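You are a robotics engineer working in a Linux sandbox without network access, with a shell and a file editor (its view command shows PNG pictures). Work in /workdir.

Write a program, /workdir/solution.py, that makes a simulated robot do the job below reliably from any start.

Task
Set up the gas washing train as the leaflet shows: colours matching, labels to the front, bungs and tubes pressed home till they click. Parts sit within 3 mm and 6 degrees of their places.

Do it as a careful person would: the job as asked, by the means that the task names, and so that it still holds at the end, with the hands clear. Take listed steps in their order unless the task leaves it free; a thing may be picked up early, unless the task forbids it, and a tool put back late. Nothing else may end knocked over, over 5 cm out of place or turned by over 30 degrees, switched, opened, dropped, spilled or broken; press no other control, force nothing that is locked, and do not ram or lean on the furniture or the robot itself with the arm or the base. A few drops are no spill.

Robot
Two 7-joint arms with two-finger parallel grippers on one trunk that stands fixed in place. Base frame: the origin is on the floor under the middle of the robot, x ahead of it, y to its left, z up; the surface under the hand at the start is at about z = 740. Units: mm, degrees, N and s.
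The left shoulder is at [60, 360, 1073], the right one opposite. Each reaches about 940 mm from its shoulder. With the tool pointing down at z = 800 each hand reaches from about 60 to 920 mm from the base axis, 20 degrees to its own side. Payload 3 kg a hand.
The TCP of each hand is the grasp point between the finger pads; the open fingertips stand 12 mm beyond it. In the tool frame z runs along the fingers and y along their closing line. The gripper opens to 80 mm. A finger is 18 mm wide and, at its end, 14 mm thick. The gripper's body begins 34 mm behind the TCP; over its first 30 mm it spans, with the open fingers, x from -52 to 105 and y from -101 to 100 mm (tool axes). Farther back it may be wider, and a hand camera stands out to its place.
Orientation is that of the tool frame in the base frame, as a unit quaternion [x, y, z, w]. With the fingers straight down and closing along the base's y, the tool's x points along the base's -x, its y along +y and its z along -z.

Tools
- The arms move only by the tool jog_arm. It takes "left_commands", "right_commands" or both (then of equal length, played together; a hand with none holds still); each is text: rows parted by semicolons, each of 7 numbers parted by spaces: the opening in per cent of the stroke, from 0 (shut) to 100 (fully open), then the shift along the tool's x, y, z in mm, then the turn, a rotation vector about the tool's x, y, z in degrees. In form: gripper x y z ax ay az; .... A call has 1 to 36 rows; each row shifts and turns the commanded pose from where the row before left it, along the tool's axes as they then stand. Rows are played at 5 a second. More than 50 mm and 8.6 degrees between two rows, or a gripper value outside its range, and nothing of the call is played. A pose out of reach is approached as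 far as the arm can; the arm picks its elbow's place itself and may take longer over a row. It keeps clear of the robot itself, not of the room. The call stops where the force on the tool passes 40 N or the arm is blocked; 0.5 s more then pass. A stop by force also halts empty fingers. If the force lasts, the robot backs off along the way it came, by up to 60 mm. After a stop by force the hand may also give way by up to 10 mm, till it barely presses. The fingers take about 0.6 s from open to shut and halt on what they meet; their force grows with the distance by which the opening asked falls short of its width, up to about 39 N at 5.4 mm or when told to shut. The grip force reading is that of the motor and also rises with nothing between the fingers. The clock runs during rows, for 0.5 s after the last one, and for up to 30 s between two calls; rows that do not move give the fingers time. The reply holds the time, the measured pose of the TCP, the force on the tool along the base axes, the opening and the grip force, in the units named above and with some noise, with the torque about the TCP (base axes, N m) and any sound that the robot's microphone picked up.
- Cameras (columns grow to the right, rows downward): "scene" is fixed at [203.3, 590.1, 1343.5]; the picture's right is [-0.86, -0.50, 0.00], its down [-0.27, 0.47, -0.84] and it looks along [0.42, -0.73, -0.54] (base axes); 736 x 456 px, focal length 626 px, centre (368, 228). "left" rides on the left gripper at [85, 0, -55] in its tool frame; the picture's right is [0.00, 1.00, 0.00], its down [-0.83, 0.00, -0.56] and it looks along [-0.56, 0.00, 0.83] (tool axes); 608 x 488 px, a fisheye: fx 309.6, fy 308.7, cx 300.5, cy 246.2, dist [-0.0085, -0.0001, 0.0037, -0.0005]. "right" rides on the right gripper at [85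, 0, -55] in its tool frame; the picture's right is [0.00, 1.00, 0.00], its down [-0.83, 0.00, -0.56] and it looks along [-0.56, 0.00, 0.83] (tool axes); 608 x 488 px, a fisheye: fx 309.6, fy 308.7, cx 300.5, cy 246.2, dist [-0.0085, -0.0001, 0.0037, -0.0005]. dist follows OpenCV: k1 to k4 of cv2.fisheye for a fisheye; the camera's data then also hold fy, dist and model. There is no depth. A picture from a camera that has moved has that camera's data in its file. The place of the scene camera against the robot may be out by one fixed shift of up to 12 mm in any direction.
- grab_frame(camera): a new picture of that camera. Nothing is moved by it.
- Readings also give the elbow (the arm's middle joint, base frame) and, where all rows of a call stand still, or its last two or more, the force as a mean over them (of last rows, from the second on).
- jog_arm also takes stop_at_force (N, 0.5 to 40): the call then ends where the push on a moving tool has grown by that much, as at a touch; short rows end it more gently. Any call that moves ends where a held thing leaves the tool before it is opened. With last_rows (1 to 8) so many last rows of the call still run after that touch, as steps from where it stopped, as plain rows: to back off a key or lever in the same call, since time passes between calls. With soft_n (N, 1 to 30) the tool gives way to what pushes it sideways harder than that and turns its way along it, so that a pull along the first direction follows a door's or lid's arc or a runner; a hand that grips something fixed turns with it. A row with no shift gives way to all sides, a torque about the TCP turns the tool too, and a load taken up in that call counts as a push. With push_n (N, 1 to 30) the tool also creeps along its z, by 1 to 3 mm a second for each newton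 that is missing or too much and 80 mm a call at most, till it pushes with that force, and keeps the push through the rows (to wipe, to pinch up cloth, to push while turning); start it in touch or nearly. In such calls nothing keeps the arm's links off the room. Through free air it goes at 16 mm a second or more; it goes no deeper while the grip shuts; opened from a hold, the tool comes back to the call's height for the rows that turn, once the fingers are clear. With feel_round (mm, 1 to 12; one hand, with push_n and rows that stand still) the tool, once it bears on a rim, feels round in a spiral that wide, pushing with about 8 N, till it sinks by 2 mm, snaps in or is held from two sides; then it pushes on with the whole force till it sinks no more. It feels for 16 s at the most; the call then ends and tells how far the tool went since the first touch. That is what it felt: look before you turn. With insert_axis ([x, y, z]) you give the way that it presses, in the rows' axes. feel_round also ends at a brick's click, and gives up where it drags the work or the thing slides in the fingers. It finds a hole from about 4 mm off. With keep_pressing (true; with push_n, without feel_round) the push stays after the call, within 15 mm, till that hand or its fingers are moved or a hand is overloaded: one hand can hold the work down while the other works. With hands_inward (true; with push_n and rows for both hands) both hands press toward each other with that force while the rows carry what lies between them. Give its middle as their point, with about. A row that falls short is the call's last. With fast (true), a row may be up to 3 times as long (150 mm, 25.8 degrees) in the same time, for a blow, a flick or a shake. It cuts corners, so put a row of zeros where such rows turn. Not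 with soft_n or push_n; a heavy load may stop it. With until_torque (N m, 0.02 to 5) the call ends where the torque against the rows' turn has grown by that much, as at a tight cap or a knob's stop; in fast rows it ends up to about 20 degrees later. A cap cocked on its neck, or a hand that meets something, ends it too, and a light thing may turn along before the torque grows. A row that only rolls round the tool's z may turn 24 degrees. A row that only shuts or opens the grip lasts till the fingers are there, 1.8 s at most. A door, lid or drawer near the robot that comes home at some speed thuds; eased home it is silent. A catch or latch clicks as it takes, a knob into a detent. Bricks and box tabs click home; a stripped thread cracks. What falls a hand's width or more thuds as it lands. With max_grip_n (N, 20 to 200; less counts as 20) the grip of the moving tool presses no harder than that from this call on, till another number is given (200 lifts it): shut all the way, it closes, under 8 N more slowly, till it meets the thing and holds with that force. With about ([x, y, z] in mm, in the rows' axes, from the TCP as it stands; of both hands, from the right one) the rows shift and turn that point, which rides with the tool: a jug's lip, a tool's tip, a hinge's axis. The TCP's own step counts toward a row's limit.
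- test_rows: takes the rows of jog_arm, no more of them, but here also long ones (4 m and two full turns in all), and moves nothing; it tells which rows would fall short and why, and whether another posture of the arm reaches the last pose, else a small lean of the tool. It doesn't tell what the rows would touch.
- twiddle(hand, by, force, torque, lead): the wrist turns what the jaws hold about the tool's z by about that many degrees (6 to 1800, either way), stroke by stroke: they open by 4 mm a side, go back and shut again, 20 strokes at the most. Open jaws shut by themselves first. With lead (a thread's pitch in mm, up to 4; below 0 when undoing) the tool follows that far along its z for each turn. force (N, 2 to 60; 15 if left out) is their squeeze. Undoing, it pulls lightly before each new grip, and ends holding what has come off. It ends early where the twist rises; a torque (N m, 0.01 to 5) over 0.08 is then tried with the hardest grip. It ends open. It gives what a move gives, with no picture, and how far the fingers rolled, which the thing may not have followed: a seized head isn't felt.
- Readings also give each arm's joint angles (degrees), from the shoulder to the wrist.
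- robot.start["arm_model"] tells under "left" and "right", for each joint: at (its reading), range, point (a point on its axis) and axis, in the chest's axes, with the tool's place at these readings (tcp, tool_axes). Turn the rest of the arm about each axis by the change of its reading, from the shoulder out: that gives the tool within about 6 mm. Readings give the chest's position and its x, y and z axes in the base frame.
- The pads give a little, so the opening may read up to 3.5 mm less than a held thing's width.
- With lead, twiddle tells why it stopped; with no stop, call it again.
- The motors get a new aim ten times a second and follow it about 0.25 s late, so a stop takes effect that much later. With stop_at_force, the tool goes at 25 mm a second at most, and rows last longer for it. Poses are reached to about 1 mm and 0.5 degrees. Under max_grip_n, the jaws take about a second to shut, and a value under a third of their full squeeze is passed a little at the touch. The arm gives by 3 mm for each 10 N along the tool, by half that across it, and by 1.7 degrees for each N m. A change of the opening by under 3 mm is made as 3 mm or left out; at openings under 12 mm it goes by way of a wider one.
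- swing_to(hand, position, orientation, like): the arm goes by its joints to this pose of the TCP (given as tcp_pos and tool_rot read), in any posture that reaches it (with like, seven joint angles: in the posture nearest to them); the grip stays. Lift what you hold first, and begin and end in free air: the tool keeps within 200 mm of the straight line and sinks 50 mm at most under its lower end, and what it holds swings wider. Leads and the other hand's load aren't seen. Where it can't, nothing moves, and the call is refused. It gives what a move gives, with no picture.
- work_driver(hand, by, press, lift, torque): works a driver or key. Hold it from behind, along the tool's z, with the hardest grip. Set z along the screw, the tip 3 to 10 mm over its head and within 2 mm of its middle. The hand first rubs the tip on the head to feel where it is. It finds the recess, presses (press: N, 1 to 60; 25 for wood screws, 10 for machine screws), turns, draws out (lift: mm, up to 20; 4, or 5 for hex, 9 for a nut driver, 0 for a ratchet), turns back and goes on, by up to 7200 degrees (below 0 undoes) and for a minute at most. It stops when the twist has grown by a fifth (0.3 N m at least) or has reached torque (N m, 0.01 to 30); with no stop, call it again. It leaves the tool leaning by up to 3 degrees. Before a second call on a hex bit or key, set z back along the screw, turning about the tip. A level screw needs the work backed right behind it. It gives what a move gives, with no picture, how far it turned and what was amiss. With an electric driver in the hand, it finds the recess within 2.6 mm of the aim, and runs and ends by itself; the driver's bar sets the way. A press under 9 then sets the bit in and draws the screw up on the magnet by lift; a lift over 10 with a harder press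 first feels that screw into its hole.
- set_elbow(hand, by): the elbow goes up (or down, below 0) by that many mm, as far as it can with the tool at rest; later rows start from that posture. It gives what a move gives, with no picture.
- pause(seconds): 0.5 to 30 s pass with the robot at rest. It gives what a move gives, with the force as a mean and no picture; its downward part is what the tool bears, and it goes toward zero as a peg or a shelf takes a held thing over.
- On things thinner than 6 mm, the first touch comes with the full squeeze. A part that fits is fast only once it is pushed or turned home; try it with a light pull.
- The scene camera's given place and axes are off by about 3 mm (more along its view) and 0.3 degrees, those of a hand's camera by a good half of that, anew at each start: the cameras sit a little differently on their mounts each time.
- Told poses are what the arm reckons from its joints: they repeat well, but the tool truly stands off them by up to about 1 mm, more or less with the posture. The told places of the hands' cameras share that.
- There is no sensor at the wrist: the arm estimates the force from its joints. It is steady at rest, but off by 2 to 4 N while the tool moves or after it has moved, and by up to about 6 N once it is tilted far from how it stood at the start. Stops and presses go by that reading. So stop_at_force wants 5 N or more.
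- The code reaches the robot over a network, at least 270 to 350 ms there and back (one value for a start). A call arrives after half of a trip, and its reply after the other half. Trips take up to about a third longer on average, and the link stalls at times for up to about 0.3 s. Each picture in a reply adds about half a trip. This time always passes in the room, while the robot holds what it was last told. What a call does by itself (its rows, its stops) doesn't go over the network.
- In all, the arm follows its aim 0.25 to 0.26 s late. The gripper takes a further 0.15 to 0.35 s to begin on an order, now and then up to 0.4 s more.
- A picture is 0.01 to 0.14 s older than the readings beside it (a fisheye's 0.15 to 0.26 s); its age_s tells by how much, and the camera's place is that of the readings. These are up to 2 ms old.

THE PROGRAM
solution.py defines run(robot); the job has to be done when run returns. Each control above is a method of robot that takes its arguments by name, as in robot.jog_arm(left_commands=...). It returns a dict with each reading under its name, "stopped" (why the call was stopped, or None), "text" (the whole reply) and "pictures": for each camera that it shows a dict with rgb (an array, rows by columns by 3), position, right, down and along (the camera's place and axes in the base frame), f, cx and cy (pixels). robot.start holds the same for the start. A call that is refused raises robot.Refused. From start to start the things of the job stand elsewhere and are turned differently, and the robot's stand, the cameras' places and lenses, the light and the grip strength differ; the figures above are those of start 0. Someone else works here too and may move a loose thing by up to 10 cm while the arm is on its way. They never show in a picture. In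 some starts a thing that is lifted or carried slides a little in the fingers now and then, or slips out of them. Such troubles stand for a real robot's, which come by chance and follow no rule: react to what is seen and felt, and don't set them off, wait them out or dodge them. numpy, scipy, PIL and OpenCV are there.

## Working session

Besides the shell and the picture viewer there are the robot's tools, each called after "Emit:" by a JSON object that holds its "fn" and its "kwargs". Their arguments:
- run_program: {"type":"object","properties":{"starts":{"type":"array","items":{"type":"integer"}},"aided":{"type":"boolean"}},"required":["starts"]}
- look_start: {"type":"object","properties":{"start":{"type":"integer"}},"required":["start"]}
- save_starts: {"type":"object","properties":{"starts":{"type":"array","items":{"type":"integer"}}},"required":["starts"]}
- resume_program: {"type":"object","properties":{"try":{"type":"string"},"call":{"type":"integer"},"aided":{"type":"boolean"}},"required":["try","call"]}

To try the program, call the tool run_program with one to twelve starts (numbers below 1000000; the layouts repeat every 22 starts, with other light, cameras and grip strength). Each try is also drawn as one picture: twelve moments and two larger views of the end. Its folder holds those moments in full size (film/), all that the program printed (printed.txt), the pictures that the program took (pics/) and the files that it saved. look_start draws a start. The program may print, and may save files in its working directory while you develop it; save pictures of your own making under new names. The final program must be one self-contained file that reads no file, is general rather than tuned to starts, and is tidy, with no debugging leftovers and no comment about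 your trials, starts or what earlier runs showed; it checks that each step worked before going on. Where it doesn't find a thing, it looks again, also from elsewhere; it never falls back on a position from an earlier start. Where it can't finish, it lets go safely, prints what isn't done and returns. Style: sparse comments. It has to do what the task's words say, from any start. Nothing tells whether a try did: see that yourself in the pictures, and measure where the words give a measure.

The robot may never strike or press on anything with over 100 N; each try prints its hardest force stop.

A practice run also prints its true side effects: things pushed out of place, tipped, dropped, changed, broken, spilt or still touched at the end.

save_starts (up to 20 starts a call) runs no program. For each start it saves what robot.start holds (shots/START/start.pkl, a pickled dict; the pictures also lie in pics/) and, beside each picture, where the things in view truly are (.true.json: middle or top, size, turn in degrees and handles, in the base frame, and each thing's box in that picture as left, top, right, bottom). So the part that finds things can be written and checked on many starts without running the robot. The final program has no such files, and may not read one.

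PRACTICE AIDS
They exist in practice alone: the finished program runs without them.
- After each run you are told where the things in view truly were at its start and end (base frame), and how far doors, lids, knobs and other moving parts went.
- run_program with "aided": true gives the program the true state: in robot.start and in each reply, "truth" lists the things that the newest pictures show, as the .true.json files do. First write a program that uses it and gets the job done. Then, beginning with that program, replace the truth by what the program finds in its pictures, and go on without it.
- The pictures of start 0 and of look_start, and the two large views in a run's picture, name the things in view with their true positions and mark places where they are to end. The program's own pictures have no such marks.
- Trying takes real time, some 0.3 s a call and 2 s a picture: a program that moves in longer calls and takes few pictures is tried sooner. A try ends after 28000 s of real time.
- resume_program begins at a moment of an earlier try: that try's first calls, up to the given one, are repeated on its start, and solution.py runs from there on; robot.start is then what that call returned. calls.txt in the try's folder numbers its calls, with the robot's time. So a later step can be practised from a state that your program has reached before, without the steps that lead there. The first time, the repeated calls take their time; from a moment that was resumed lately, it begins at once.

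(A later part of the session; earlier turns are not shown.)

```bash
cd /workdir && cat src/d_find.py && sed -n 1,330p src/e_parts.py
```

```text
# ---------------------------------------------------------------- finding things

def mosaic(views, name, points):
    """A channel at points of the room, as a mean over the views in which near ones count most."""
    total, weight = 0.0, 0.0
    for view in views:
        value, seen = view.warp(name, points)
        share = seen * (300 / np.maximum(np.linalg.norm(points - view.eye, axis=-1), 200)) ** 3
        total, weight = total + share * value, weight + share
    return (total / (weight + 0.03)).astype(np.float32)


def match(image, grid, pattern, size, yaws=(0.0,), count=1, apart=30.0):
    """The best places (score, x, y, yaw) for a pattern, which gives masks of what is on and off it."""
    step = grid[1, 0, 0] - grid[0, 0, 0]
    span = step * np.arange(-int(size / step), int(size / step) + 1)
    best, best_yaw = np.full(image.shape, -9.0), np.zeros(image.shape)
    for yaw in yaws:
        on, off = pattern(floor_grid(span, span, 0) @ turn(Z, yaw))
        score = cv2.filter2D(image, -1, (on / on.sum() - off / off.sum()).astype(np.float32))
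        best_yaw[score > best] = yaw
        best = np.maximum(best, score)
    peaks = []
    for _ in range(count):
        at = np.unravel_index(best.argmax(), best.shape)
        peaks.append((best[at], grid[at][0], grid[at][1], best_yaw[at]))
        best[np.linalg.norm(grid - grid[at], axis=-1) < apart] = -9
    return peaks


def patch(half_x, half_y, corner=0.0, band=10.0):
    def pattern(points):
        distance = plate(points, half_x, half_y, corner)
        return distance < 0, (distance > 1) & (distance < band)
    return pattern


def nearest_views(views, point, count):
    """The views that show a point from nearest."""
    showing = [v for v in views if v.shows(v.project([point]))[0]]
    return sorted(showing, key=lambda v: np.linalg.norm(v.eye - point))[:count]


def fit_level(views, outlines, pose, spread=(10, 10, 5), reaches=(8, 4, 2)):
    """Fits outlines(pose, view) by shifting the pose level and turning it about the vertical."""
    def moved(x):
        return frame(pose[:3, 3] + (x[0], x[1], 0), turn(Z, x[2]) @ pose[:3, :3])

    x, share = fit_outline(views, lambda x, view: outlines(moved(x), view), np.zeros(3), np.array(spread), reaches)
    return moved(x), share


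def rectangle(centre, half_x, half_y, sign, counts):
    corners = np.asarray(centre) + np.array([(1, -1, 0), (1, 1, 0), (-1, 1, 0), (-1, -1, 0)]) * (half_x, half_y, 0)
    return np.concatenate([segment(corners[k], corners[(k + 1) % 4], sign * out, counts[k % 2])
                           for k, out in enumerate((X, Y, -X, -Y))], 1)


def tray_outlines(pose, view):
    pockets = np.concatenate([rectangle((x, 0, 23), 25.75, 25.75, 1, (7, 7)) for x in (-90, 0, 90)], 1)
    return [("light", 0.02, placed(pockets, pose))]


def rack_outlines(pose, view):
    return [("warmth", 0.03, placed(rectangle((0, 0, 86), 168, 12, -1, (4, 30)), pose))]


class Bench:
    """What stays put: tray, rack, leaflet, side wall and whatever else stands about."""

    def __init__(self, views, tray=None):
        self.grid = grid = floor_grid(np.arange(300, 1130, 3.0), np.arange(-720, 720, 3.0), TABLE)
        self.covered = covered = self.hidden(views, grid)
        wood = covered * ramp(mosaic(views, "wood", grid), 0.2, 0.6)
        across = np.arange(-130, -50, 1.5)

        def best(image, pattern, size, outlines=None):
            _, x, y, yaw = match(image, grid, pattern, size, across)[0]
            pose = upright(x, y, TABLE, yaw)
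            if outlines:
                pose, _ = fit_level(nearest_views(views, pose[:3, 3], 5), outlines, pose, (3, 3, 2), (4, 2))
            return pose

        def easel(points):
            on, off = patch(210, 96, band=15)(points)
            return on & (points[..., 1] < -30), off & (points[..., 1] < -30)

        self.tray = best(wood, patch(152, 40), 175, tray_outlines) if tray is None else tray
        self.rack = best(wood * ~self.under(self.tray, 154, 41), patch(170, 30), 190, rack_outlines)
        covered[self.under(self.tray, 162, 50) | self.under(self.rack, 180, 40)] = 0
        self.leaflet = best(covered, easel, 255)
        covered[self.under(self.leaflet, 222, 200)] *= grid[self.under(self.leaflet, 222, 200)][:, 0] < self.leaflet[0, 3] - 150
        self.wall = grid[0, np.argmax(covered[35:165].mean(0) < 0.5), 1]
        covered[grid[..., 1] < self.wall + 15] = 0
        self.clutter = []

    @staticmethod
    def hidden(views, points, grounds=("bench",)):
        """1 where no view looks past a point at one of these grounds."""
        seen = [np.prod(view.warp(ground, points), 0) for view in views for ground in grounds]
        return 1 - np.max(seen, 0).astype(np.float32)

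    def under(self, pose, half_x, half_y):
        return plate(apply(inverse(pose), self.grid), half_x, half_y) < 0

    def note_clutter(self, views, parts):
        """Takes what covers the bench and is no part of the job for an obstacle."""
        covered = self.covered > 0.5
        for part in parts:
            for shape in part.solids_at(part.pose) if part.pose is not None else ():
                covered &= np.min([distance(shape, self.grid + z * Z) for z in (5, 25)], 0) > 13
        covered &= (self.grid[..., 0] > 380) & (self.grid[..., 0] < 1000) & (self.grid[..., 1] < 560)
        labels, count = ndimage.label(ndimage.binary_opening(ndimage.binary_closing(covered), np.ones((4, 4))))
        for k in range(1, count + 1):
            cells = self.grid[labels == k]
            (x, y), (length, width), yaw = cv2.minAreaRect(cells[:, :2].astype(np.float32))
            half = (length / 2 + 3, width / 2 + 3, self.height(views, cells))
            self.clutter.append(solid((x, y, TABLE), half, 0, turn(Z, yaw)))

    def height(self, views, cells):
        """The height over these cells at which the views stop agreeing on what they see there."""
        heights = np.arange(0, 160, 10.0)
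        points = cells + heights[:, None, None] * Z
        colours, seen = map(np.array, zip(*(view.warp("rgb", points) for view in nearest_views(views, cells.mean(0), 5))))
        colours = np.ma.array(np.log(colours + 12), mask=np.repeat(~seen[..., None], 3, -1))
        agreed = np.abs(colours - colours.mean(0)).max((0, 3)).filled(0) < 0.25
        count = (agreed & (self.hidden(views, points, ("bench", "wood")) > 0.5)).sum(1)
        return heights[np.argmax(np.r_[(count < 0.3 * np.maximum.accumulate(count))[:-1], True])] + 5

    def solids(self):
        tray = [solid((0, 0, 11.5), (135, 40, 11.5)), solid((0, 0, 4), (153, 40, 4))]
        rack = [solid((0, 0, 2.5), (171, 31, 2.5)), solid((0, 0, 75), (169, 12, 11)),
                solid((-164, 0, 40), (5, 12, 40)), solid((164, 0, 40), (5, 12, 40))]
        leaflet = [solid(apply(frame((0, -100, 0), turn(X, -30)), (0, 40, 155)), (211, 40, 155), 0, turn(X, -30))]
        groups = ((self.tray, tray), (self.rack, rack), (self.leaflet, leaflet),
                  (np.eye(4), [solid((600, self.wall - 200, 1000), (900, 200, 900))] + self.clutter))
        return [(pose @ own, half, corner) for pose, shapes in groups for own, half, corner in shapes]


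# ---------------------------------------------------------------- parts

# A round stretch of a part that the fingers may pinch: how far behind its middle the TCP may stay, how far askew.
Grip = collections.namedtuple("Grip", "centre axis radius half backs skew cost")


def search_grid(near, step, z):
    if near is None:
        return floor_grid(np.arange(330, 1000, step), np.arange(-520, 480, step), z)
    span = np.arange(-140, 140, step)
    return floor_grid(near[0] + span, near[1] + span, z)


def pointing(axis):
    """A rotation whose z is the axis and whose y is about level."""
    side = unit(np.cross(Z, axis) if abs(axis[2]) < 0.96 else np.cross(axis, X))
    return np.array([np.cross(side, axis), side, axis]).T


def hold(point, yaw, pitch=0.0, roll=0.0):
    """A tool pose from above, leaning by pitch about its closing line and by roll across it."""
    return frame(point, tool_rotation(yaw) @ turn(X, roll) @ turn(Y, pitch))


@functools.cache
def slants():
    """Tool rotations from above with any yaw and many a lean, and how far they lean."""
    ways = itertools.product(np.arange(0, 360, 7.5), range(-28, 57, 7), (0, -8, 8, -17, 17, -28, 28))
    rotations = np.array([hold((0, 0, 0), yaw, pitch, roll)[:3, :3] for yaw, pitch, roll in ways])
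    return rotations, np.degrees(np.arccos(np.minimum(-rotations[:, 2, 2], 1)))


def lying_hold(point, radius, yaw, pitch):
    """A tool pose that pinches a rod along z, of this radius, as deep as the bench under it allows."""
    tool = hold(point, yaw, pitch)
    return shifted(tool, (radius - np.abs(turn(Y, pitch)[0]) @ (9, 0, 12) - 0.7) * unit(tool[:3, 2] * (1, 1, 0)))


def lying(height, tilt, spin=0):
    return frame(height * Z, turn(Y, tilt) @ turn(Z, spin))


def rings(*levels, count=8):
    """Points round the z axis, for each (height, radius)."""
    return np.array([radius * heading(a) + z * Z for z, radius in levels for a in np.arange(count) * 360 / count])


def lattice(xs, ys, zs):
    return np.array(list(itertools.product(xs, ys, zs)), float)


class Part:
    """A part's shape, how to find it and how to hold it. Its z points up when it is in place."""
    rods, round, rolls, lift, tip, firm = (), False, False, 30, (0, 0, 0), 0
    entered, leeway, give = 6, 1.0, 2.5
    play, depths = (3, 0.2, 3, 1, 4, 1), range(6, 130, 12)

    def __init__(self, name, colour, place, seats=()):
        self.name, self.colour, self.place, self.seats = name, colour, place, seats
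        self.pose, self.done, self.shifts = None, False, 0
        self.fallen, self.last_seen = False, None

    def grasp_table(self, fitting):
        """The tool's poses in the part's frame, the widths between the pads, and the costs."""
        rows = list(self.grasps(fitting))
        if not fitting and (self.fallen or lean(self.pose) > 15):
            rows += [row for grip in self.grips for row in self.pinches(grip)]
        return [np.array(column) for column in zip(*rows)]

    def pinches(self, grip):
        """Ways to pick the part up from however it lies."""
        centre, axis = apply(self.pose, grip.centre), self.pose[:3, :3] @ grip.axis
        rotations, leans = turn(Z, bearing(axis)) @ slants()[0], slants()[1]
        skews = np.arcsin(np.minimum(np.abs(rotations[:, :, 1] @ axis), 0.99))
        askew = np.minimum((2 * grip.radius + 18 * np.sin(skews)) / np.cos(skews),
                           2 * grip.radius * np.cos(skews) + 2 * grip.half * np.sin(skews))
        widths = 2 * grip.radius + 4 * ((askew - 2 * grip.radius + 0.5) // 4)
        sunk = np.abs(rotations[:, 2]) @ (9, grip.radius + 18, 12) + 0.7 - (centre[2] - TABLE)
        least = np.maximum(sunk / -rotations[:, 2, 2], grip.backs[0])
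        for backs in (least, least + 3.5):
            tools = inverse(self.pose) @ frames(centre - backs[:, None] * rotations[:, :, 2], Rotation.from_matrix(rotations))
            costs = grip.cost + leans / 20 + backs / 10 + (np.degrees(skews) / min(0.55 * grip.skew, 34)) ** 2
            usable = (np.degrees(skews) < grip.skew) & (backs < grip.backs[1])
            yield from zip(tools[usable], widths[usable], costs[usable])

    def swivelled(self, grasps, share=1.0):
        """The grasps as they are when the part is fitted."""
        return grasps

    def solids_at(self, pose):
        return [(pose @ own, half, corner) for own, half, corner in self.solids]

    def outlines(self, pose, view):
        eye = apply(inverse(pose), view.eye)
        lines = [rod_outline(np.array(a, float), np.array(b, float), radius, radius, eye) for a, b, radius in self.rods]
        return [(self.colour + " tint", 0.015, placed(np.concatenate(lines, 1), pose))]

    def held_outlines(self, pose, view):
        return self.outlines(pose, view)

    def fit(self, views, pose):
        return fit_level(views, self.outlines, pose, reaches=(12, 6, 3, 2))

    def refit(self, views, bench):
        return self.fit(views, self.pose)

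    def shown(self, view, pose):
        """The share of the part's plainer outlines in view that lies on or near an edge."""
        hits, count = 0, 0
        for name, floor, outline in (line for line in self.outlines(pose, view) if line[1] > 0.01):
            at, normal, good, seen = find_edges(view, name, outline, 4, floor)
            hits += (good & (np.linalg.norm(at - view.project(outline[0]), axis=1) < 2.5)).sum()
            count += seen.sum()
        return hits / count if count > 8 else 1.0

    def fit_held(self, views, grasp, more=lambda pose, view: []):
        """The grasp as it truly is, from views given in the tool's frame."""
        def pose(x):
            return nudged(np.eye(4), x) @ inverse(grasp)

        def outlines(x, view):  # x[6] lets blur thicken the outline, which else would pass for nearness
            return [(name, floor, np.stack([points + x[6] * inward, along, inward]))
                    for name, floor, (points, along, inward) in self.held_outlines(pose(x), view)] + more(pose(x), view)

        play = (2.5, 0.3, 2.5, 4, 4, 4) if self.fallen else self.play
        x, share = fit_outline(views, outlines, np.zeros(7), np.r_[play, 3] / 3, (16, 8, 4, 2))
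        return inverse(pose(x)), share

    def find(self, views, bench, near=None):
        """The part's pose, or None if the views don't show it."""
        guess = self.guess(views, bench, near)
        if guess is None:
            return None
        pose, share = self.fit(nearest_views(views, guess[:3, 3], 4), guess)
        return pose if share > 0.3 else guess

    def home(self, tray, views=()):
        """Where the part goes, from what it goes into, which the views (if any) show."""
        pose = tray @ self.place
        if all(seat.done for seat, _ in self.seats):
            points = [seat.opening(views, x) for seat, x in self.seats]
            pose[:2, 3] = np.mean(points, 0)[:2]
            if len(points) == 2:
                pose[:3, :3] = turn(Z, bearing(points[1] - points[0]))
        return pose

    def likeness(self, views, poses):
        """How well the views show the part's marks at each of these poses."""
        return sum(weight * mosaic(views, name or self.colour, carried(poses, points)).mean(1)
                   for name, weight, points in self.marks)

    def unrest(self, poses, solids):
        """A cost for floating over what is there or sinking into it, and a small one for lying high."""
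        points = np.vstack(part_points(self, np.eye(4)))
        world = carried(poses, points[:, :3])
        gaps = np.min([distance(shape, world) for shape in solids] + [world[..., 2] - TABLE], 0) - points[:, 3] + 1.5
        return 0.03 * np.maximum(np.abs(gaps.min(1)) - 1, 0) + 0.004 * np.minimum(world[..., 2].mean(1) - TABLE, 35)

    def tumble(self, views, solids, poses, spreads, level=False):
        """Improves poses by chance steps of these sizes, dropping the worse ones. Returns the best and its score."""
        random, about = np.random.default_rng(0), frame(self.anchor, poses[0, :3, :3].T if level else np.eye(3))
        freedom = (1, 1, 0, 0, 0, 2.5) if level else (1, 1, 1, 2.5, 2.5, 2.5)
        middle = apply(poses[0], self.anchor)
        solids = [shape for shape in solids if distance(shape, middle) < 130]
        for spread in spreads:
            steps = random.normal(size=(900 // len(poses), len(poses), 6)) * spread * freedom
            steps *= random.random(steps.shape) < 0.6
            steps[0] = 0
            moves = frames(steps[..., :3].reshape(-1, 3), Rotation.from_rotvec(np.radians(steps[..., 3:].reshape(-1, 3))))
            tries = (poses @ about @ moves.reshape(len(steps), -1, 4, 4) @ inverse(about)).reshape(-1, 4, 4)
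            scores = (self.likeness(views, tries) - self.unrest(tries, solids)).reshape(len(steps), -1)
            order = np.argsort(-scores.max(0))[:max(2 * len(poses) // 3, 2)]
            poses = tries.reshape(len(steps), -1, 4, 4)[scores.argmax(0)[order], order]
        return poses[0], scores.max()

    def likeliest(self, views, solids):
        """The likeliest pose of the part however it may lie, and its score."""
        def doubt(points):
            away = points - (points if self.last_seen is None else self.last_seen)
            return 0.001 * np.maximum(np.linalg.norm(away[..., :2], axis=-1) - 150, 0)

        grids = [search_grid(None, 4.0, TABLE + z) for z in self.depths]
        layers = [mosaic(views, self.marks[0][0] or self.colour, grid) for grid in grids]
        cells = np.ravel([cv2.blur(layer, (3, 3)) - cv2.blur(layer, (25, 25)) for layer in layers])
        spots, cells = np.reshape(grids, (-1, 3))[cells > 0.15], cells[cells > 0.15]
        room = np.min([distance(shape, spots) for shape in solids], 0)
        cells *= (room > self.depths[0] - 5) * np.maximum(1 - 2 * doubt(spots), 0.1)
        best = None, 0.0
        for _ in range(6):
            if not cells.any() or best[1] > 0.9:
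                break
            away = np.linalg.norm(spots - spots[cells.argmax()], axis=1)
            seeds = np.resize(spots[(away < 25) & (cells > 0.7 * cells.max())], (4000, 3))
            near, cells = nearest_views(views, seeds.mean(0), 5), cells * (away > 45)
            poses = frames(seeds, Rotation.random(len(seeds), 0)) @ frame(-self.anchor)
            poses = poses[np.argsort(self.unrest(poses, []) / 3 - self.likeness(near, poses))[:60]]
            pose, score = self.refit_fallen(near, solids, self.tumble(near, solids, poses, (6, 5, 4, 3, 2.5, 2, 1.5))[0])
            best = max(best, (pose, score - doubt(pose[:3, 3])), key=lambda fit: fit[1])
        return best

    def refit_fallen(self, views, solids, pose, twins=None):
        """Improves a pose, trying the ways of lying that look much like it too, and lays it flat if it nearly is."""
        twins = [pose @ frame(self.anchor, twin) @ frame(-self.anchor) for twin in twins or self.twins]
        fits = [self.tumble(views, solids, np.array([twin] * 2), (3, 2, 1.2, 0.8, 0.5)) for twin in twins]
        pose, score = max(fits, key=lambda fit: fit[1])
        if self.rolls:
            pose = frame(pose[:3, 3], pointing(pose[:3, 2]))
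        for lie in self.lies:
            off = pose[:3, :3] @ lie[:3, :3].T
            flat = upright(0, 0, TABLE, bearing(off[:, 0] - np.cross(Z, off[:, 1]))) @ lie
            shift = apply(pose, self.anchor) - apply(flat, self.anchor)
            if lean(off) < 14 and abs(shift[2]) < 6:
                flats = np.array([shifted(flat, shift * (1, 1, 0))] * 2)
                flat, flat_score = self.tumble(views, solids, flats, (2, 1.2, 0.6), level=True)
                return flat if flat_score > score - 0.2 else pose, score
        return pose, score

    def find_anyhow(self, views, solids):
        """Takes the likeliest pose of all for the part's, unless the one found the usual way is as likely."""
        pose, score = self.likeliest(views, solids)
        if score < 0.5:
            return
        if self.pose is not None:
            usual, found = (self.likeness(nearest_views(views, apply(p, self.anchor), 5), p[None])[0] for p in (self.pose, pose))
            away, tilt = np.linalg.norm(apply(pose, self.anchor) - apply(self.pose, self.anchor)), pose[:3, 2] @ self.pose[:3, 2]
            if usual > found - 0.15 or away < 6 and tilt > 0.96:
                return
        self.pose, self.fallen = pose, True

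    def resting(self):
        """How the part has to rest on the bench to be fitted from there."""
        return self.lies[0]

    def lettings(self):
        """The poses over a spot on the bench in which the part may be let go, with their costs."""
        return [(self.resting(), 0)]


class Bottle(Part):
    """Origin under its foot; the label faces -y."""
    solids = [solid((0, 0, 30), (25, 25, 30), 6), solid((0, 0, 63), (25, 25, 5), 25), solid((0, 0, 74), (22, 22, 10), 22)]
    catches, hover, lift = (17,), 27, 33
    grips = [Grip(80 * Z, Z, 21.5, 4, (0, 3), 12, 1)]
    lies = [np.eye(4)] + [lying(25, 90, spin) for spin in range(0, 360, 90)]
    anchor, depths = 42 * Z, (25, 45, 65)
    twins = [turn(X, flip) @ turn(Z, face) for flip in (0, 180) for face in range(0, 360, 90)]
    marks = [("foreign", 0.8, np.vstack([lattice((-21, 21), (-21, 21), (3, 20, 40, 57)), rings((81, 18))])),
             ("foreign", -0.8, np.vstack([lattice((-27, 27), (-27, 27), (-3, 20, 40, 66, 76)), rings((88, 20))])),
             ("", 0.6, lattice((-13, 0, 13), (-25,), (32, 54))), ("", 0.2, lattice((-13, 13), (-25,), (38, 48))),
             ("", -0.5, np.vstack([lattice((-20, 20), (-25,), (33, 43, 53)), lattice((-11, 0, 11), (-25,), (25, 61))])),
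             ("dark", 0.3, rings((81, 19), count=12))]

    def grasps(self, fitting):
        for pitch in (0, -15, 15, -30, 30):
            yield hold(57 * Z + pitch / 3.5 * Y, 90, pitch), 50, abs(pitch) / 12
        for yaw, pitch in itertools.product(range(0, 360, 10), range(-36, 37, 6)) if not fitting else ():
            yield hold(80 * Z, yaw, pitch), 43, 1 + abs(pitch) / 12

    def lettings(self):
        return [(lie, lean(lie) / 9) for lie in self.lies[:5 if self.fallen else 1]]

    def home(self, tray, views=()):
        def outlines(pose, view):
            return [("light", 0.02, placed(rectangle((0, 0, 18.3), 25.75, 25.75, 1, (14, 14)), pose))]

        pose = tray @ self.place
        seen, share = fit_level(views, outlines, pose, (2, 2, 0.05), (4, 2)) if views else (pose, 0)
        return seen if share > 0.3 else pose

    def opening(self, views, x):
        if views:
            pose, share = self.fit(views, self.pose)
            if share > 0.3 and gap(pose, self.pose)[0] < 3:
                self.pose = pose
        return self.pose[:3, 3]

    def guess(self, views, bench, near):
        def ring(points):
            r = np.linalg.norm(points, axis=-1)
            return np.abs(r - 19) < 2.2, (r < 12) | (np.abs(r - 25.5) < 2.5)

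        grid = search_grid(near, 2.0, TABLE + 81)
        rims = [(x, y) for score, x, y, _ in match(mosaic(views, "dark", grid), grid, ring, 30, count=4, apart=45)
                if score > 0.27]
        if not rims:
            return None
        yaws = np.arange(0, 360, 4.0)
        labels = np.array([[self.label_scores(views, rim, yaws, colour) for rim in rims] for colour in COLOURS])
        colours, chosen = linear_sum_assignment(labels.max(2), maximize=True)
        for colour, k in zip(colours, chosen):
            if COLOURS[colour] == self.colour:
                return upright(*rims[k], TABLE, yaws[labels[colour, k].argmax()])
        return None

    @staticmethod
    def label_scores(views, rim, yaws, colour):
        """How well a label of this colour shows on the bottle, for each way it may be turned."""
        spots = [(x, -25.2, z) for x in (-12, -4, 4, 12, -21, 21) for z in (33, 43, 53)]
        points = np.array([apply(upright(*rim, TABLE, yaw), spots) for yaw in yaws])
        normals, middle = np.array([heading(yaw - 90) for yaw in yaws]), np.array([*rim, TABLE + 43])
        total, weight = np.zeros((2, len(yaws)))
        for view in nearest_views(views, middle, 8):
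            value, seen = view.warp(colour, points)
            facing = normals @ unit(view.eye - middle)
            share = seen.mean(1) * np.maximum(facing - 0.1, -0.15 * facing)
            total += share * (value[:, :12].mean(1) - 0.7 * value[:, 12:].mean(1))
            weight += share
        return total / (weight + 0.1)

    def outlines(self, pose, view):
        label = placed(rectangle((0, 0, 0), 16, 14, -1, (9, 10)), pose @ frame((0, -25.2, 43), turn(X, 90)))
        facing = -unit(view.eye - apply(pose, (0, -25, 43))) @ pose[:3, 1]
        return [("light", 0.03, placed(circle((0, 0, 80.3), 21.4, 1, 30), pose)),
                (self.colour + "ness", 0.015 if facing > 0.15 else np.inf, label)]

    def held_outlines(self, pose, view):
        return self.outlines(pose, view)[1:]

    def fit(self, views, pose):
        return fit_level(views, self.outlines, pose, (10, 10, 10), (8, 4, 2))


class Bung(Part):
    """Origin in the middle of its top; the off-centre hole lies along x."""
    solids = [solid((0, 0, -13), (19.6, 19.6, 13), 19.6)]
    catches, hover, give = (12,), 30, 4.5
    crown, play = [(0, 0, 0)], (0.2, 0.3, 3, 1, 4, 6)
    grips = [Grip(-13 * Z, Z, 18.5, 13, (8, 12), 90, 0)]
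```

```bash
cd /workdir && sed -n 331,562p src/e_parts.py
```

```text
    rolls, lies = True, [frame(26 * Z), lying(19.4, 84), lying(0, 180)]
    anchor, twins = -13 * Z, [turn(X, a) for a in (0, 90, 180, 270)] + [turn(Y, 90), turn(Y, 270)]
    marks = [("", 2, rings((-1, 18.2), (-25, 15.6), count=16)), ("", -2, rings((1.5, 21.5), (-27.5, 18.4), count=16))]

    def grasps(self, fitting):
        for yaw, pitch in itertools.product(range(0, 360, 15), (0, -15, 15, -30, 30)[:3 if fitting else 5]):
            yield hold((2 + abs(pitch) / 10) * Z, yaw, pitch), 39, abs(pitch) / 5 + abs(wrap(yaw - 90)) / 150

    def lettings(self):
        """Let go at a slant, it tips onto its foot or, on the way there from its head, onto its side."""
        tilts = itertools.product((10, 20, 30, 84, 96, 108), range(0, 360, 30)) if self.fallen else ()
        return [(self.lies[0], 0)] + [(lying(max(26 * np.cos(np.radians(tilt)) + 16.7 * np.sin(np.radians(tilt)),
                                                 19.5 * np.sin(np.radians(tilt))), tilt, spin), tilt / 12) for tilt, spin in tilts]

    def opening(self, views, x):
        if views:
            pose, share = fit_level(views, lambda p, view: self.outlines(p, view, (x,)), self.pose, (2, 2, 2), (5, 3, 2))
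            if share > 0.3 and gap(pose, self.pose)[0] < 3:
                self.pose = pose
        return apply(self.pose, x * X)

    @staticmethod
    def bare(points, margin):
        """Which points of the top's plane lie this far inside the rim and off the holes."""
        middle, aside = (np.linalg.norm(points[..., :2] - (x, 0), axis=-1) for x in (0, 11))
        return np.minimum(19.6 - middle, np.minimum(middle, aside) - 4) > margin

    def guess(self, views, bench, near):
        grid = search_grid(near, 3.0, TABLE + 26)
        score, x, y, _ = match(mosaic(views, self.colour, grid), grid, patch(19, 19, 19, 12), 33)[0]
        return upright(x, y, TABLE + 26, 0) if score > 0.35 else None

    def outlines(self, pose, view, holes=(0, 11)):
        eye = apply(inverse(pose), view.eye)
        lines = [circle((0, 0, 0), 19.6, -1, 32)] + [bore(x * X, eye) for x in holes]
        return [(self.colour + "ness", 0.03, placed(np.concatenate(lines, 1), pose))]

    def held_outlines(self, pose, view):
        """The rubber is squashed along the fingers' closing line."""
        squash = max(37.3 - view.opening, 0) / 39
        eye, squashed = apply(inverse(pose), view.eye), frame(pose[:3, 3], np.diag(1 - squash * np.array([0.25, 1, 0])) @ pose[:3, :3])
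        holes = np.concatenate([bore(x * X, eye) for x in (0, 11)], 1)
        return [(self.colour + " fill", 0.03, placed(rod_outline(-26 * Z, 0 * Z, 16.7, 19.6, eye, 10), squashed)),
                ("light", 0.03, placed(holes, squashed))]

    def fit(self, views, pose):
        pose, _ = fit_level(views, lambda p, view: self.outlines(p, view, ()), pose, reaches=(10, 5))
        yaws = np.arange(0, 360, 3.0)
        spots = np.array([11 * heading(a) for a in yaws])[:, None] + circle((0, 0, 0), 2, 1, 6)[0]
        strength = mosaic(views, self.colour + "ness", apply(pose, spots)).mean(1)
        return fit_level(views, self.outlines, pose @ upright(0, 0, 0, yaws[strength.argmin()]), reaches=(3, 2))


class Tube(Part):
    """A glass part, whose tip goes into the last of its seats first."""
    entered, leeway = 20, 1.7

    def resting(self):
        return max(self.lies, key=lambda lie: lie[2, :3] @ self.pose[2, :3])

    def tip_outlines(self, pose, view, top, with_end):
        """The glass tip in front of the bung, whose pose is top. Its middle is clear: only the walls show its end."""
        eye, tip = apply(inverse(pose), view.eye), self.tip + 2.5 * Z  # the last bit tapers and doesn't show
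        sides = rod_outline(tip, tip + 28 * Z, 3, 3, eye, 10)[:, :20] * np.array([1, 1, -1])[:, None, None]
        near = bearing(eye - tip)
        ends = [(tip + 3 * heading(near + a), heading(near + 90), -Z) for a in (-60, -54, -48, 48, 54, 60)]
        outline = placed(np.concatenate([sides, np.stack(ends, 1)], 1) if with_end else sides, pose)
        points, eye = apply(inverse(top), outline[0]), apply(inverse(top), view.eye)
        behind = eye + (points - eye) * eye[2] / (eye[2] - points[:, 2:])
        return [(self.seats[-1][0].colour, np.where(Bung.bare(behind, 1.5), 0.03, np.inf), outline)]


class Link(Tube):
    """Origin in the middle of its sleeve; the long leg hangs at +x."""
    rods = (((-24, 0, 0), (24, 0, 0), 5.9), ((39.5, 0, -30), (39.5, 0, -24), 5), ((-39.5, 0, -30), (-39.5, 0, -24), 5))
    solids = [solid((0, 0, 0), (6, 6, 42.5), 6, turn(Y, 90)), solid((39.5, 0, -54), (4, 4, 54), 4),
              solid((-39.5, 0, -30), (4, 4, 30), 4)]
    catches, hover, lift, tip, entered = (78, 30), 96, 93, (39.5, 0, -108), 34
    firm, crown, play = 30, [(x, 0, 6) for x in (0, 15, -15, 15)], (1.5, 0.15, 1.5, 4, 4, 0.7)
    grips = [Grip(0 * Z, X, 6, 25, (2, 10), 30, 0)] + [Grip((x, 0, -27), Z, 5, 3, (2, 10), 14, 2) for x in (39.5, -39.5)]
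    grips += [Grip((39.5, 0, z), Z, 3, 10, (2, 11), 14, 1 - z / 30) for z in (-50, -63, -76, -89, -100)]
    lies = [lying(6, 88.4, spin) for spin in (90, -90)]
    anchor, twins = 0 * Z, [np.eye(3), turn(Z, 180)]
    marks = [("", 0.6, rings((-21, 3), (0, 3), (21, 3), count=4) @ turn(Y, 90)),
             ("", -0.5, rings((-28, 3), (-18, 9), (0, 9), (18, 9), (28, 3), count=4) @ turn(Y, 90)),
             ("", 0.5, lattice((-42.5, -36.5, 36.5, 42.5), (0,), (-28.5, -25.5))),
             ("glint", 0.4, lattice((39.5,), (0,), range(-102, -40, 6))),
             ("glint", -0.4, lattice((32, 47), (0,), range(-102, -40, 12)))]

    def grasps(self, fitting):
        """With the camera on the short leg's side, the hand has to lean aside for it to see the long one."""
        for yaw, pitch, roll in itertools.product((180, 0), (0, -15, 15, -30, 30), range(-40, 41, 10)):
            pose = hold((0, 0, 0), yaw, pitch, roll)
            if yaw or abs(roll) >= 20:
                yield shifted(pose, -2 * pose[:3, 2]), 12, abs(pitch) / 12 + abs(roll) / 20 + 0.7 * (yaw == 0)
        for yaw, pitch in itertools.product((90, -90), (-48, -54)) if lean(self.pose) > 45 else ():
            yield lying_hold((39.5, 0, -25), 5.2, yaw, pitch), 10, 2 + 2 * (not fitting)

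    def swivelled(self, grasps, share=1.0):
        """Held by the long leg's collar, the link is turned about that till the leg is near the fingers' line."""
        slant = np.degrees(np.arcsin(grasps[:, 1, 2]))
        angles = share * (27 * np.sign(slant) - slant) * (np.abs(grasps[:, 0, 1]) > 0.95)
        collar = np.array([39.5, 0, -27])
        return np.reshape([frame(collar, turn(X, a)) @ frame(-collar) for a in angles], (-1, 4, 4)) @ grasps

    def guess(self, views, bench, near):
        grid = search_grid(near, 2.0, TABLE + 116)
        score, x, y, yaw = match(mosaic(views, self.colour, grid), grid, patch(24, 6), 38, np.arange(-130, -50, 4.0))[0]
        return upright(x, y, TABLE + 116, yaw) if score > 0.3 else None


class DryingTube(Tube):
    """Origin under its collar."""
    rods, round = (((0, 0, 0), (0, 0, 6), 5.2),), True
    solids = [solid((0, 0, 4.5), (4, 4, 34.5), 4), solid((0, 0, 56.5), (9, 9, 17.5), 9)]
    catches, hover, lift, tip = (30,), 74, 45, (0, 0, -30)
    crown, play = [(0, 0, 74)], (1, 0.2, 0.5, 2, 4, 2)
    grips = [Grip(57 * Z, Z, 8.6, 17, (2, 10), 65, 0), Grip(3 * Z, Z, 5, 3, (2, 10), 45, 3), Grip(-18 * Z, Z, 3, 12, (2, 10), 30, 4)]
    rolls, lies = True, [lying(8.6, 90)]
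    anchor, twins = 57 * Z, [np.eye(3), turn(X, 180)]
    marks = [("pale", 0.9, rings((44, 5), (57, 5), (71, 5), count=6)), ("pale", 0.3, rings((3, 3), count=4)),
             ("pale", -0.9, rings((3, 10), (22, 8), (44, 13), (57, 13), (71, 13), (79, 5), count=6)),
             ("glint", 0.3, lattice((0,), (0,), range(-26, 36, 5))), ("glint", -0.3, rings((-20, 8), (-8, 8), (20, 8), count=4))]

    def grasps(self, fitting):
        for yaw, pitch in itertools.product(range(0, 360, 30), (0, -15, 15, -30, 30, -45, 45)):
            yield hold(59 * Z, yaw, pitch), 17.5, abs(pitch) / 15
        for yaw, pitch in itertools.product(range(0, 360, 30), (-45, -51)):
            yield lying_hold(58 * Z, 8.6, yaw, pitch), 17.5, 4

    def guess(self, views, bench, near):
        feet = apply(bench.rack, np.arange(-160, 160, 1.0)[:, None] * X + 86 * Z)

        def around(name, height, radius):
            return mosaic(views, name, feet[:, None] + circle((0, 0, height), radius, 1, 8)[0]).mean(1)

        score = (around("white", 5, 3.5) - around("white", 0, 10)) * around("white", 72, 4)
        return frame(feet[score.argmax()], bench.rack[:3, :3]) if score.max() > 0.1 else None

    def held_outlines(self, pose, view):
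        return [("whiteness", 0.02, self.outlines(pose, view)[0][2])]

    def fit(self, views, pose):
        return fit_level(views, self.outlines, pose, (10, 10, 0.01), (5, 3, 2))


class Funnel(Tube):
    """Origin under its collar; the bulb lies along z."""
    rods, round = (((0, 0, 0), (0, 0, 6), 5.2),), True
    solids = [solid((0, 0, -16), (3, 3, 62), 3), solid((0, 0, 3), (5.2, 5.2, 3), 5.2),
              solid((0, 0, 50), (10, 10, 4), 10), solid((0, 0, 65), (15.5, 15.5, 12), 15.5)]
    catches, hover, tip = (78,), 122, (0, 0, -78)
    crown, play = [(0, 0, 77)], (2, 0.3, 2, 3, 3, 3)
    grips = [Grip(62 * Z, Z, 15.5, 11, (2, 9.5), 62, 0), Grip(3 * Z, Z, 5, 3, (2, 10), 14, 2)]
    grips += [Grip(z * Z, Z, 3, 10, (2, 11), 14, 2 - z / 25) for z in (-25, -45, -60)]
    rolls, lies = True, [lying(10.1, 85)]
    anchor, twins = 3 * Z, [np.eye(3), turn(X, 180)]
    marks = [("", 0.6, rings((1.5, 3), (4.5, 3), count=4)), ("", -0.6, rings((-5, 3), (3, 10), (11, 3), count=4)),
             ("glint", 0.7, lattice((0,), (0,), np.r_[-74:-6:6, 12:44:6])), ("glint", -0.7, rings(*((z, 8) for z in (-65, -45, -25, 25)), count=4)),
             ("foreign", 0.4, rings((58, 11), (72, 12), count=6)), ("foreign", -0.4, rings((58, 22), (84, 12), count=6))]

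    def grasps(self, fitting):
        """It is held by the bulb so that the hand's camera sees the tip."""
        for roll, pitch in itertools.product((0, -5, 5), (42, 38)):
            rotation = turn(Y, -85) @ turn(X, roll) @ DOWN @ turn(Y, pitch)
            yield frame(62 * Z, rotation) @ frame(-(2 + abs(roll) / 1.4) * Z), 31, abs(roll) / 7 + (43 - pitch) / 4 + 2 * (not fitting)

    def guess(self, views, bench, near):
        spots = []
        for z in TABLE + np.arange(9, 36, 8.0):
            grid = search_grid(near, 2.5, z)
            peaks = match(mosaic(views, "red", grid), grid, patch(5, 5, 5, 9), 15, count=5)
            spots += [(score, x, y, z) for score, x, y, _ in peaks if score > 0.1]
        collars = []
        for _, *spot in sorted(spots, reverse=True):
            if len(collars) < 4 and all(np.linalg.norm(spot - c) > 25 for c in collars):
                collars.append(np.array(spot))
        score, pose = max((self.along_stem(nearest_views(views, c, 6), c) for c in collars),
                          key=lambda found: found[0], default=(0, None))
        return pose if score > 0.22 else None

    @staticmethod
    def along_stem(views, collar):
        """Looks for the pale stem through a red spot and for the bulb at its end. Returns a score and the pose."""
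        span = np.arange(-7, 7.1, 1.0)
        cloud = collar + np.stack(np.meshgrid(span, span, span), -1).reshape(-1, 3)
        redness = mosaic(views, "red", cloud)
        collar = np.average(cloud, 0, np.maximum(redness - 0.7 * redness.max(), 0) + 1e-9)
        axes = np.array([np.cos(p) * heading(a) + np.sin(p) * Z
                         for a in np.arange(0, 360, 2.0) for p in np.radians(np.arange(-19, 24, 3.0))])
        sides = unit(np.cross(Z, axes))

        def glint(along, across):
            return mosaic(views, "glint", collar + np.asarray(along)[:, None, None] * axes + across * sides).mean(0)

        stem, bulb = np.r_[np.arange(-78, -8, 6.0), np.arange(9, 42, 6.0)], np.arange(52, 72, 6.0)
        score = glint(stem, 0) - (glint(stem, -8) + glint(stem, 8)) / 2
        score += sum(glint(bulb, k) - glint(-bulb, k) for k in (-11, -7, 7, 11)) / 8
        sunk = TABLE - collar[2] + np.maximum(15.5 - 62 * axes[:, 2], 3 + 81 * axes[:, 2])
        score -= 0.04 * np.maximum(sunk - 2, 0)
        best = score.argmax()
        return score[best] * redness.max(), frame(collar - 3 * axes[best], pointing(axes[best]))

    def outlines(self, pose, view):
        eye = apply(inverse(pose), view.eye)
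        stem = [rod_outline(a * Z, b * Z, 2.3, 2.3, eye, n)[:, :2 * n] for a, b, n in ((-84, 2, 14), (6, 46, 6))]
        return super().outlines(pose, view) + [("pallor", 0.006, placed(np.concatenate(stem, 1), pose))]

    def refit(self, views, bench):
        guess = self.guess(views, bench, self.pose[:3, 3]) if len(views) == 2 else None
        return self.fit(views, self.pose if guess is None else guess)

    def fit(self, views, pose):
        x, share = fit_outline(views, lambda x, view: self.outlines(nudged(pose, np.r_[x, 0]), view),
                               np.zeros(5), np.array([2, 3, 3, 2, 1]), (5, 3, 2))
        pose = nudged(pose, np.r_[x, 0])
        aloft = apply(pose, [62 * Z, self.tip])[:, 2] - TABLE - (15.5, 3)
        if aloft.max() < 6:
            flat = upright(*pose[:2, 3], TABLE, bearing(pose[:, 2])) @ self.lies[0]
            return fit_level(views, self.outlines, flat, (2, 2, 1), (3, 2))
        return raised(frame(pose[:3, 3], pointing(pose[:3, 2])), max(-aloft.min(), 0)), share


def parts_list():
    """The parts in the leaflet's order, each with its place in the tray's frame and the openings it goes into."""
    bottles = [Bottle(c + " bottle", c, frame((x, 0, 6))) for c, x in zip(COLOURS, (-90, 0, 90))]
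    red, blue, yellow = [Bung(b.colour + " bung", b.colour, raised(b.place, 98), [(b, 0)]) for b in bottles]
    return bottles + [red, blue, yellow,
                      Link("blue link tube", "blue", frame((-39.5, 0, 134)), [(red, 11), (blue, 0)]),
                      Link("yellow link tube", "yellow", frame((50.5, 0, 134)), [(blue, 11), (yellow, 0)]),
                      Funnel("thistle funnel", "red", frame((-90, 0, 104)), [(red, 0)]),
                      DryingTube("drying tube", "white", frame((101, 0, 104)), [(yellow, 11)])]
```

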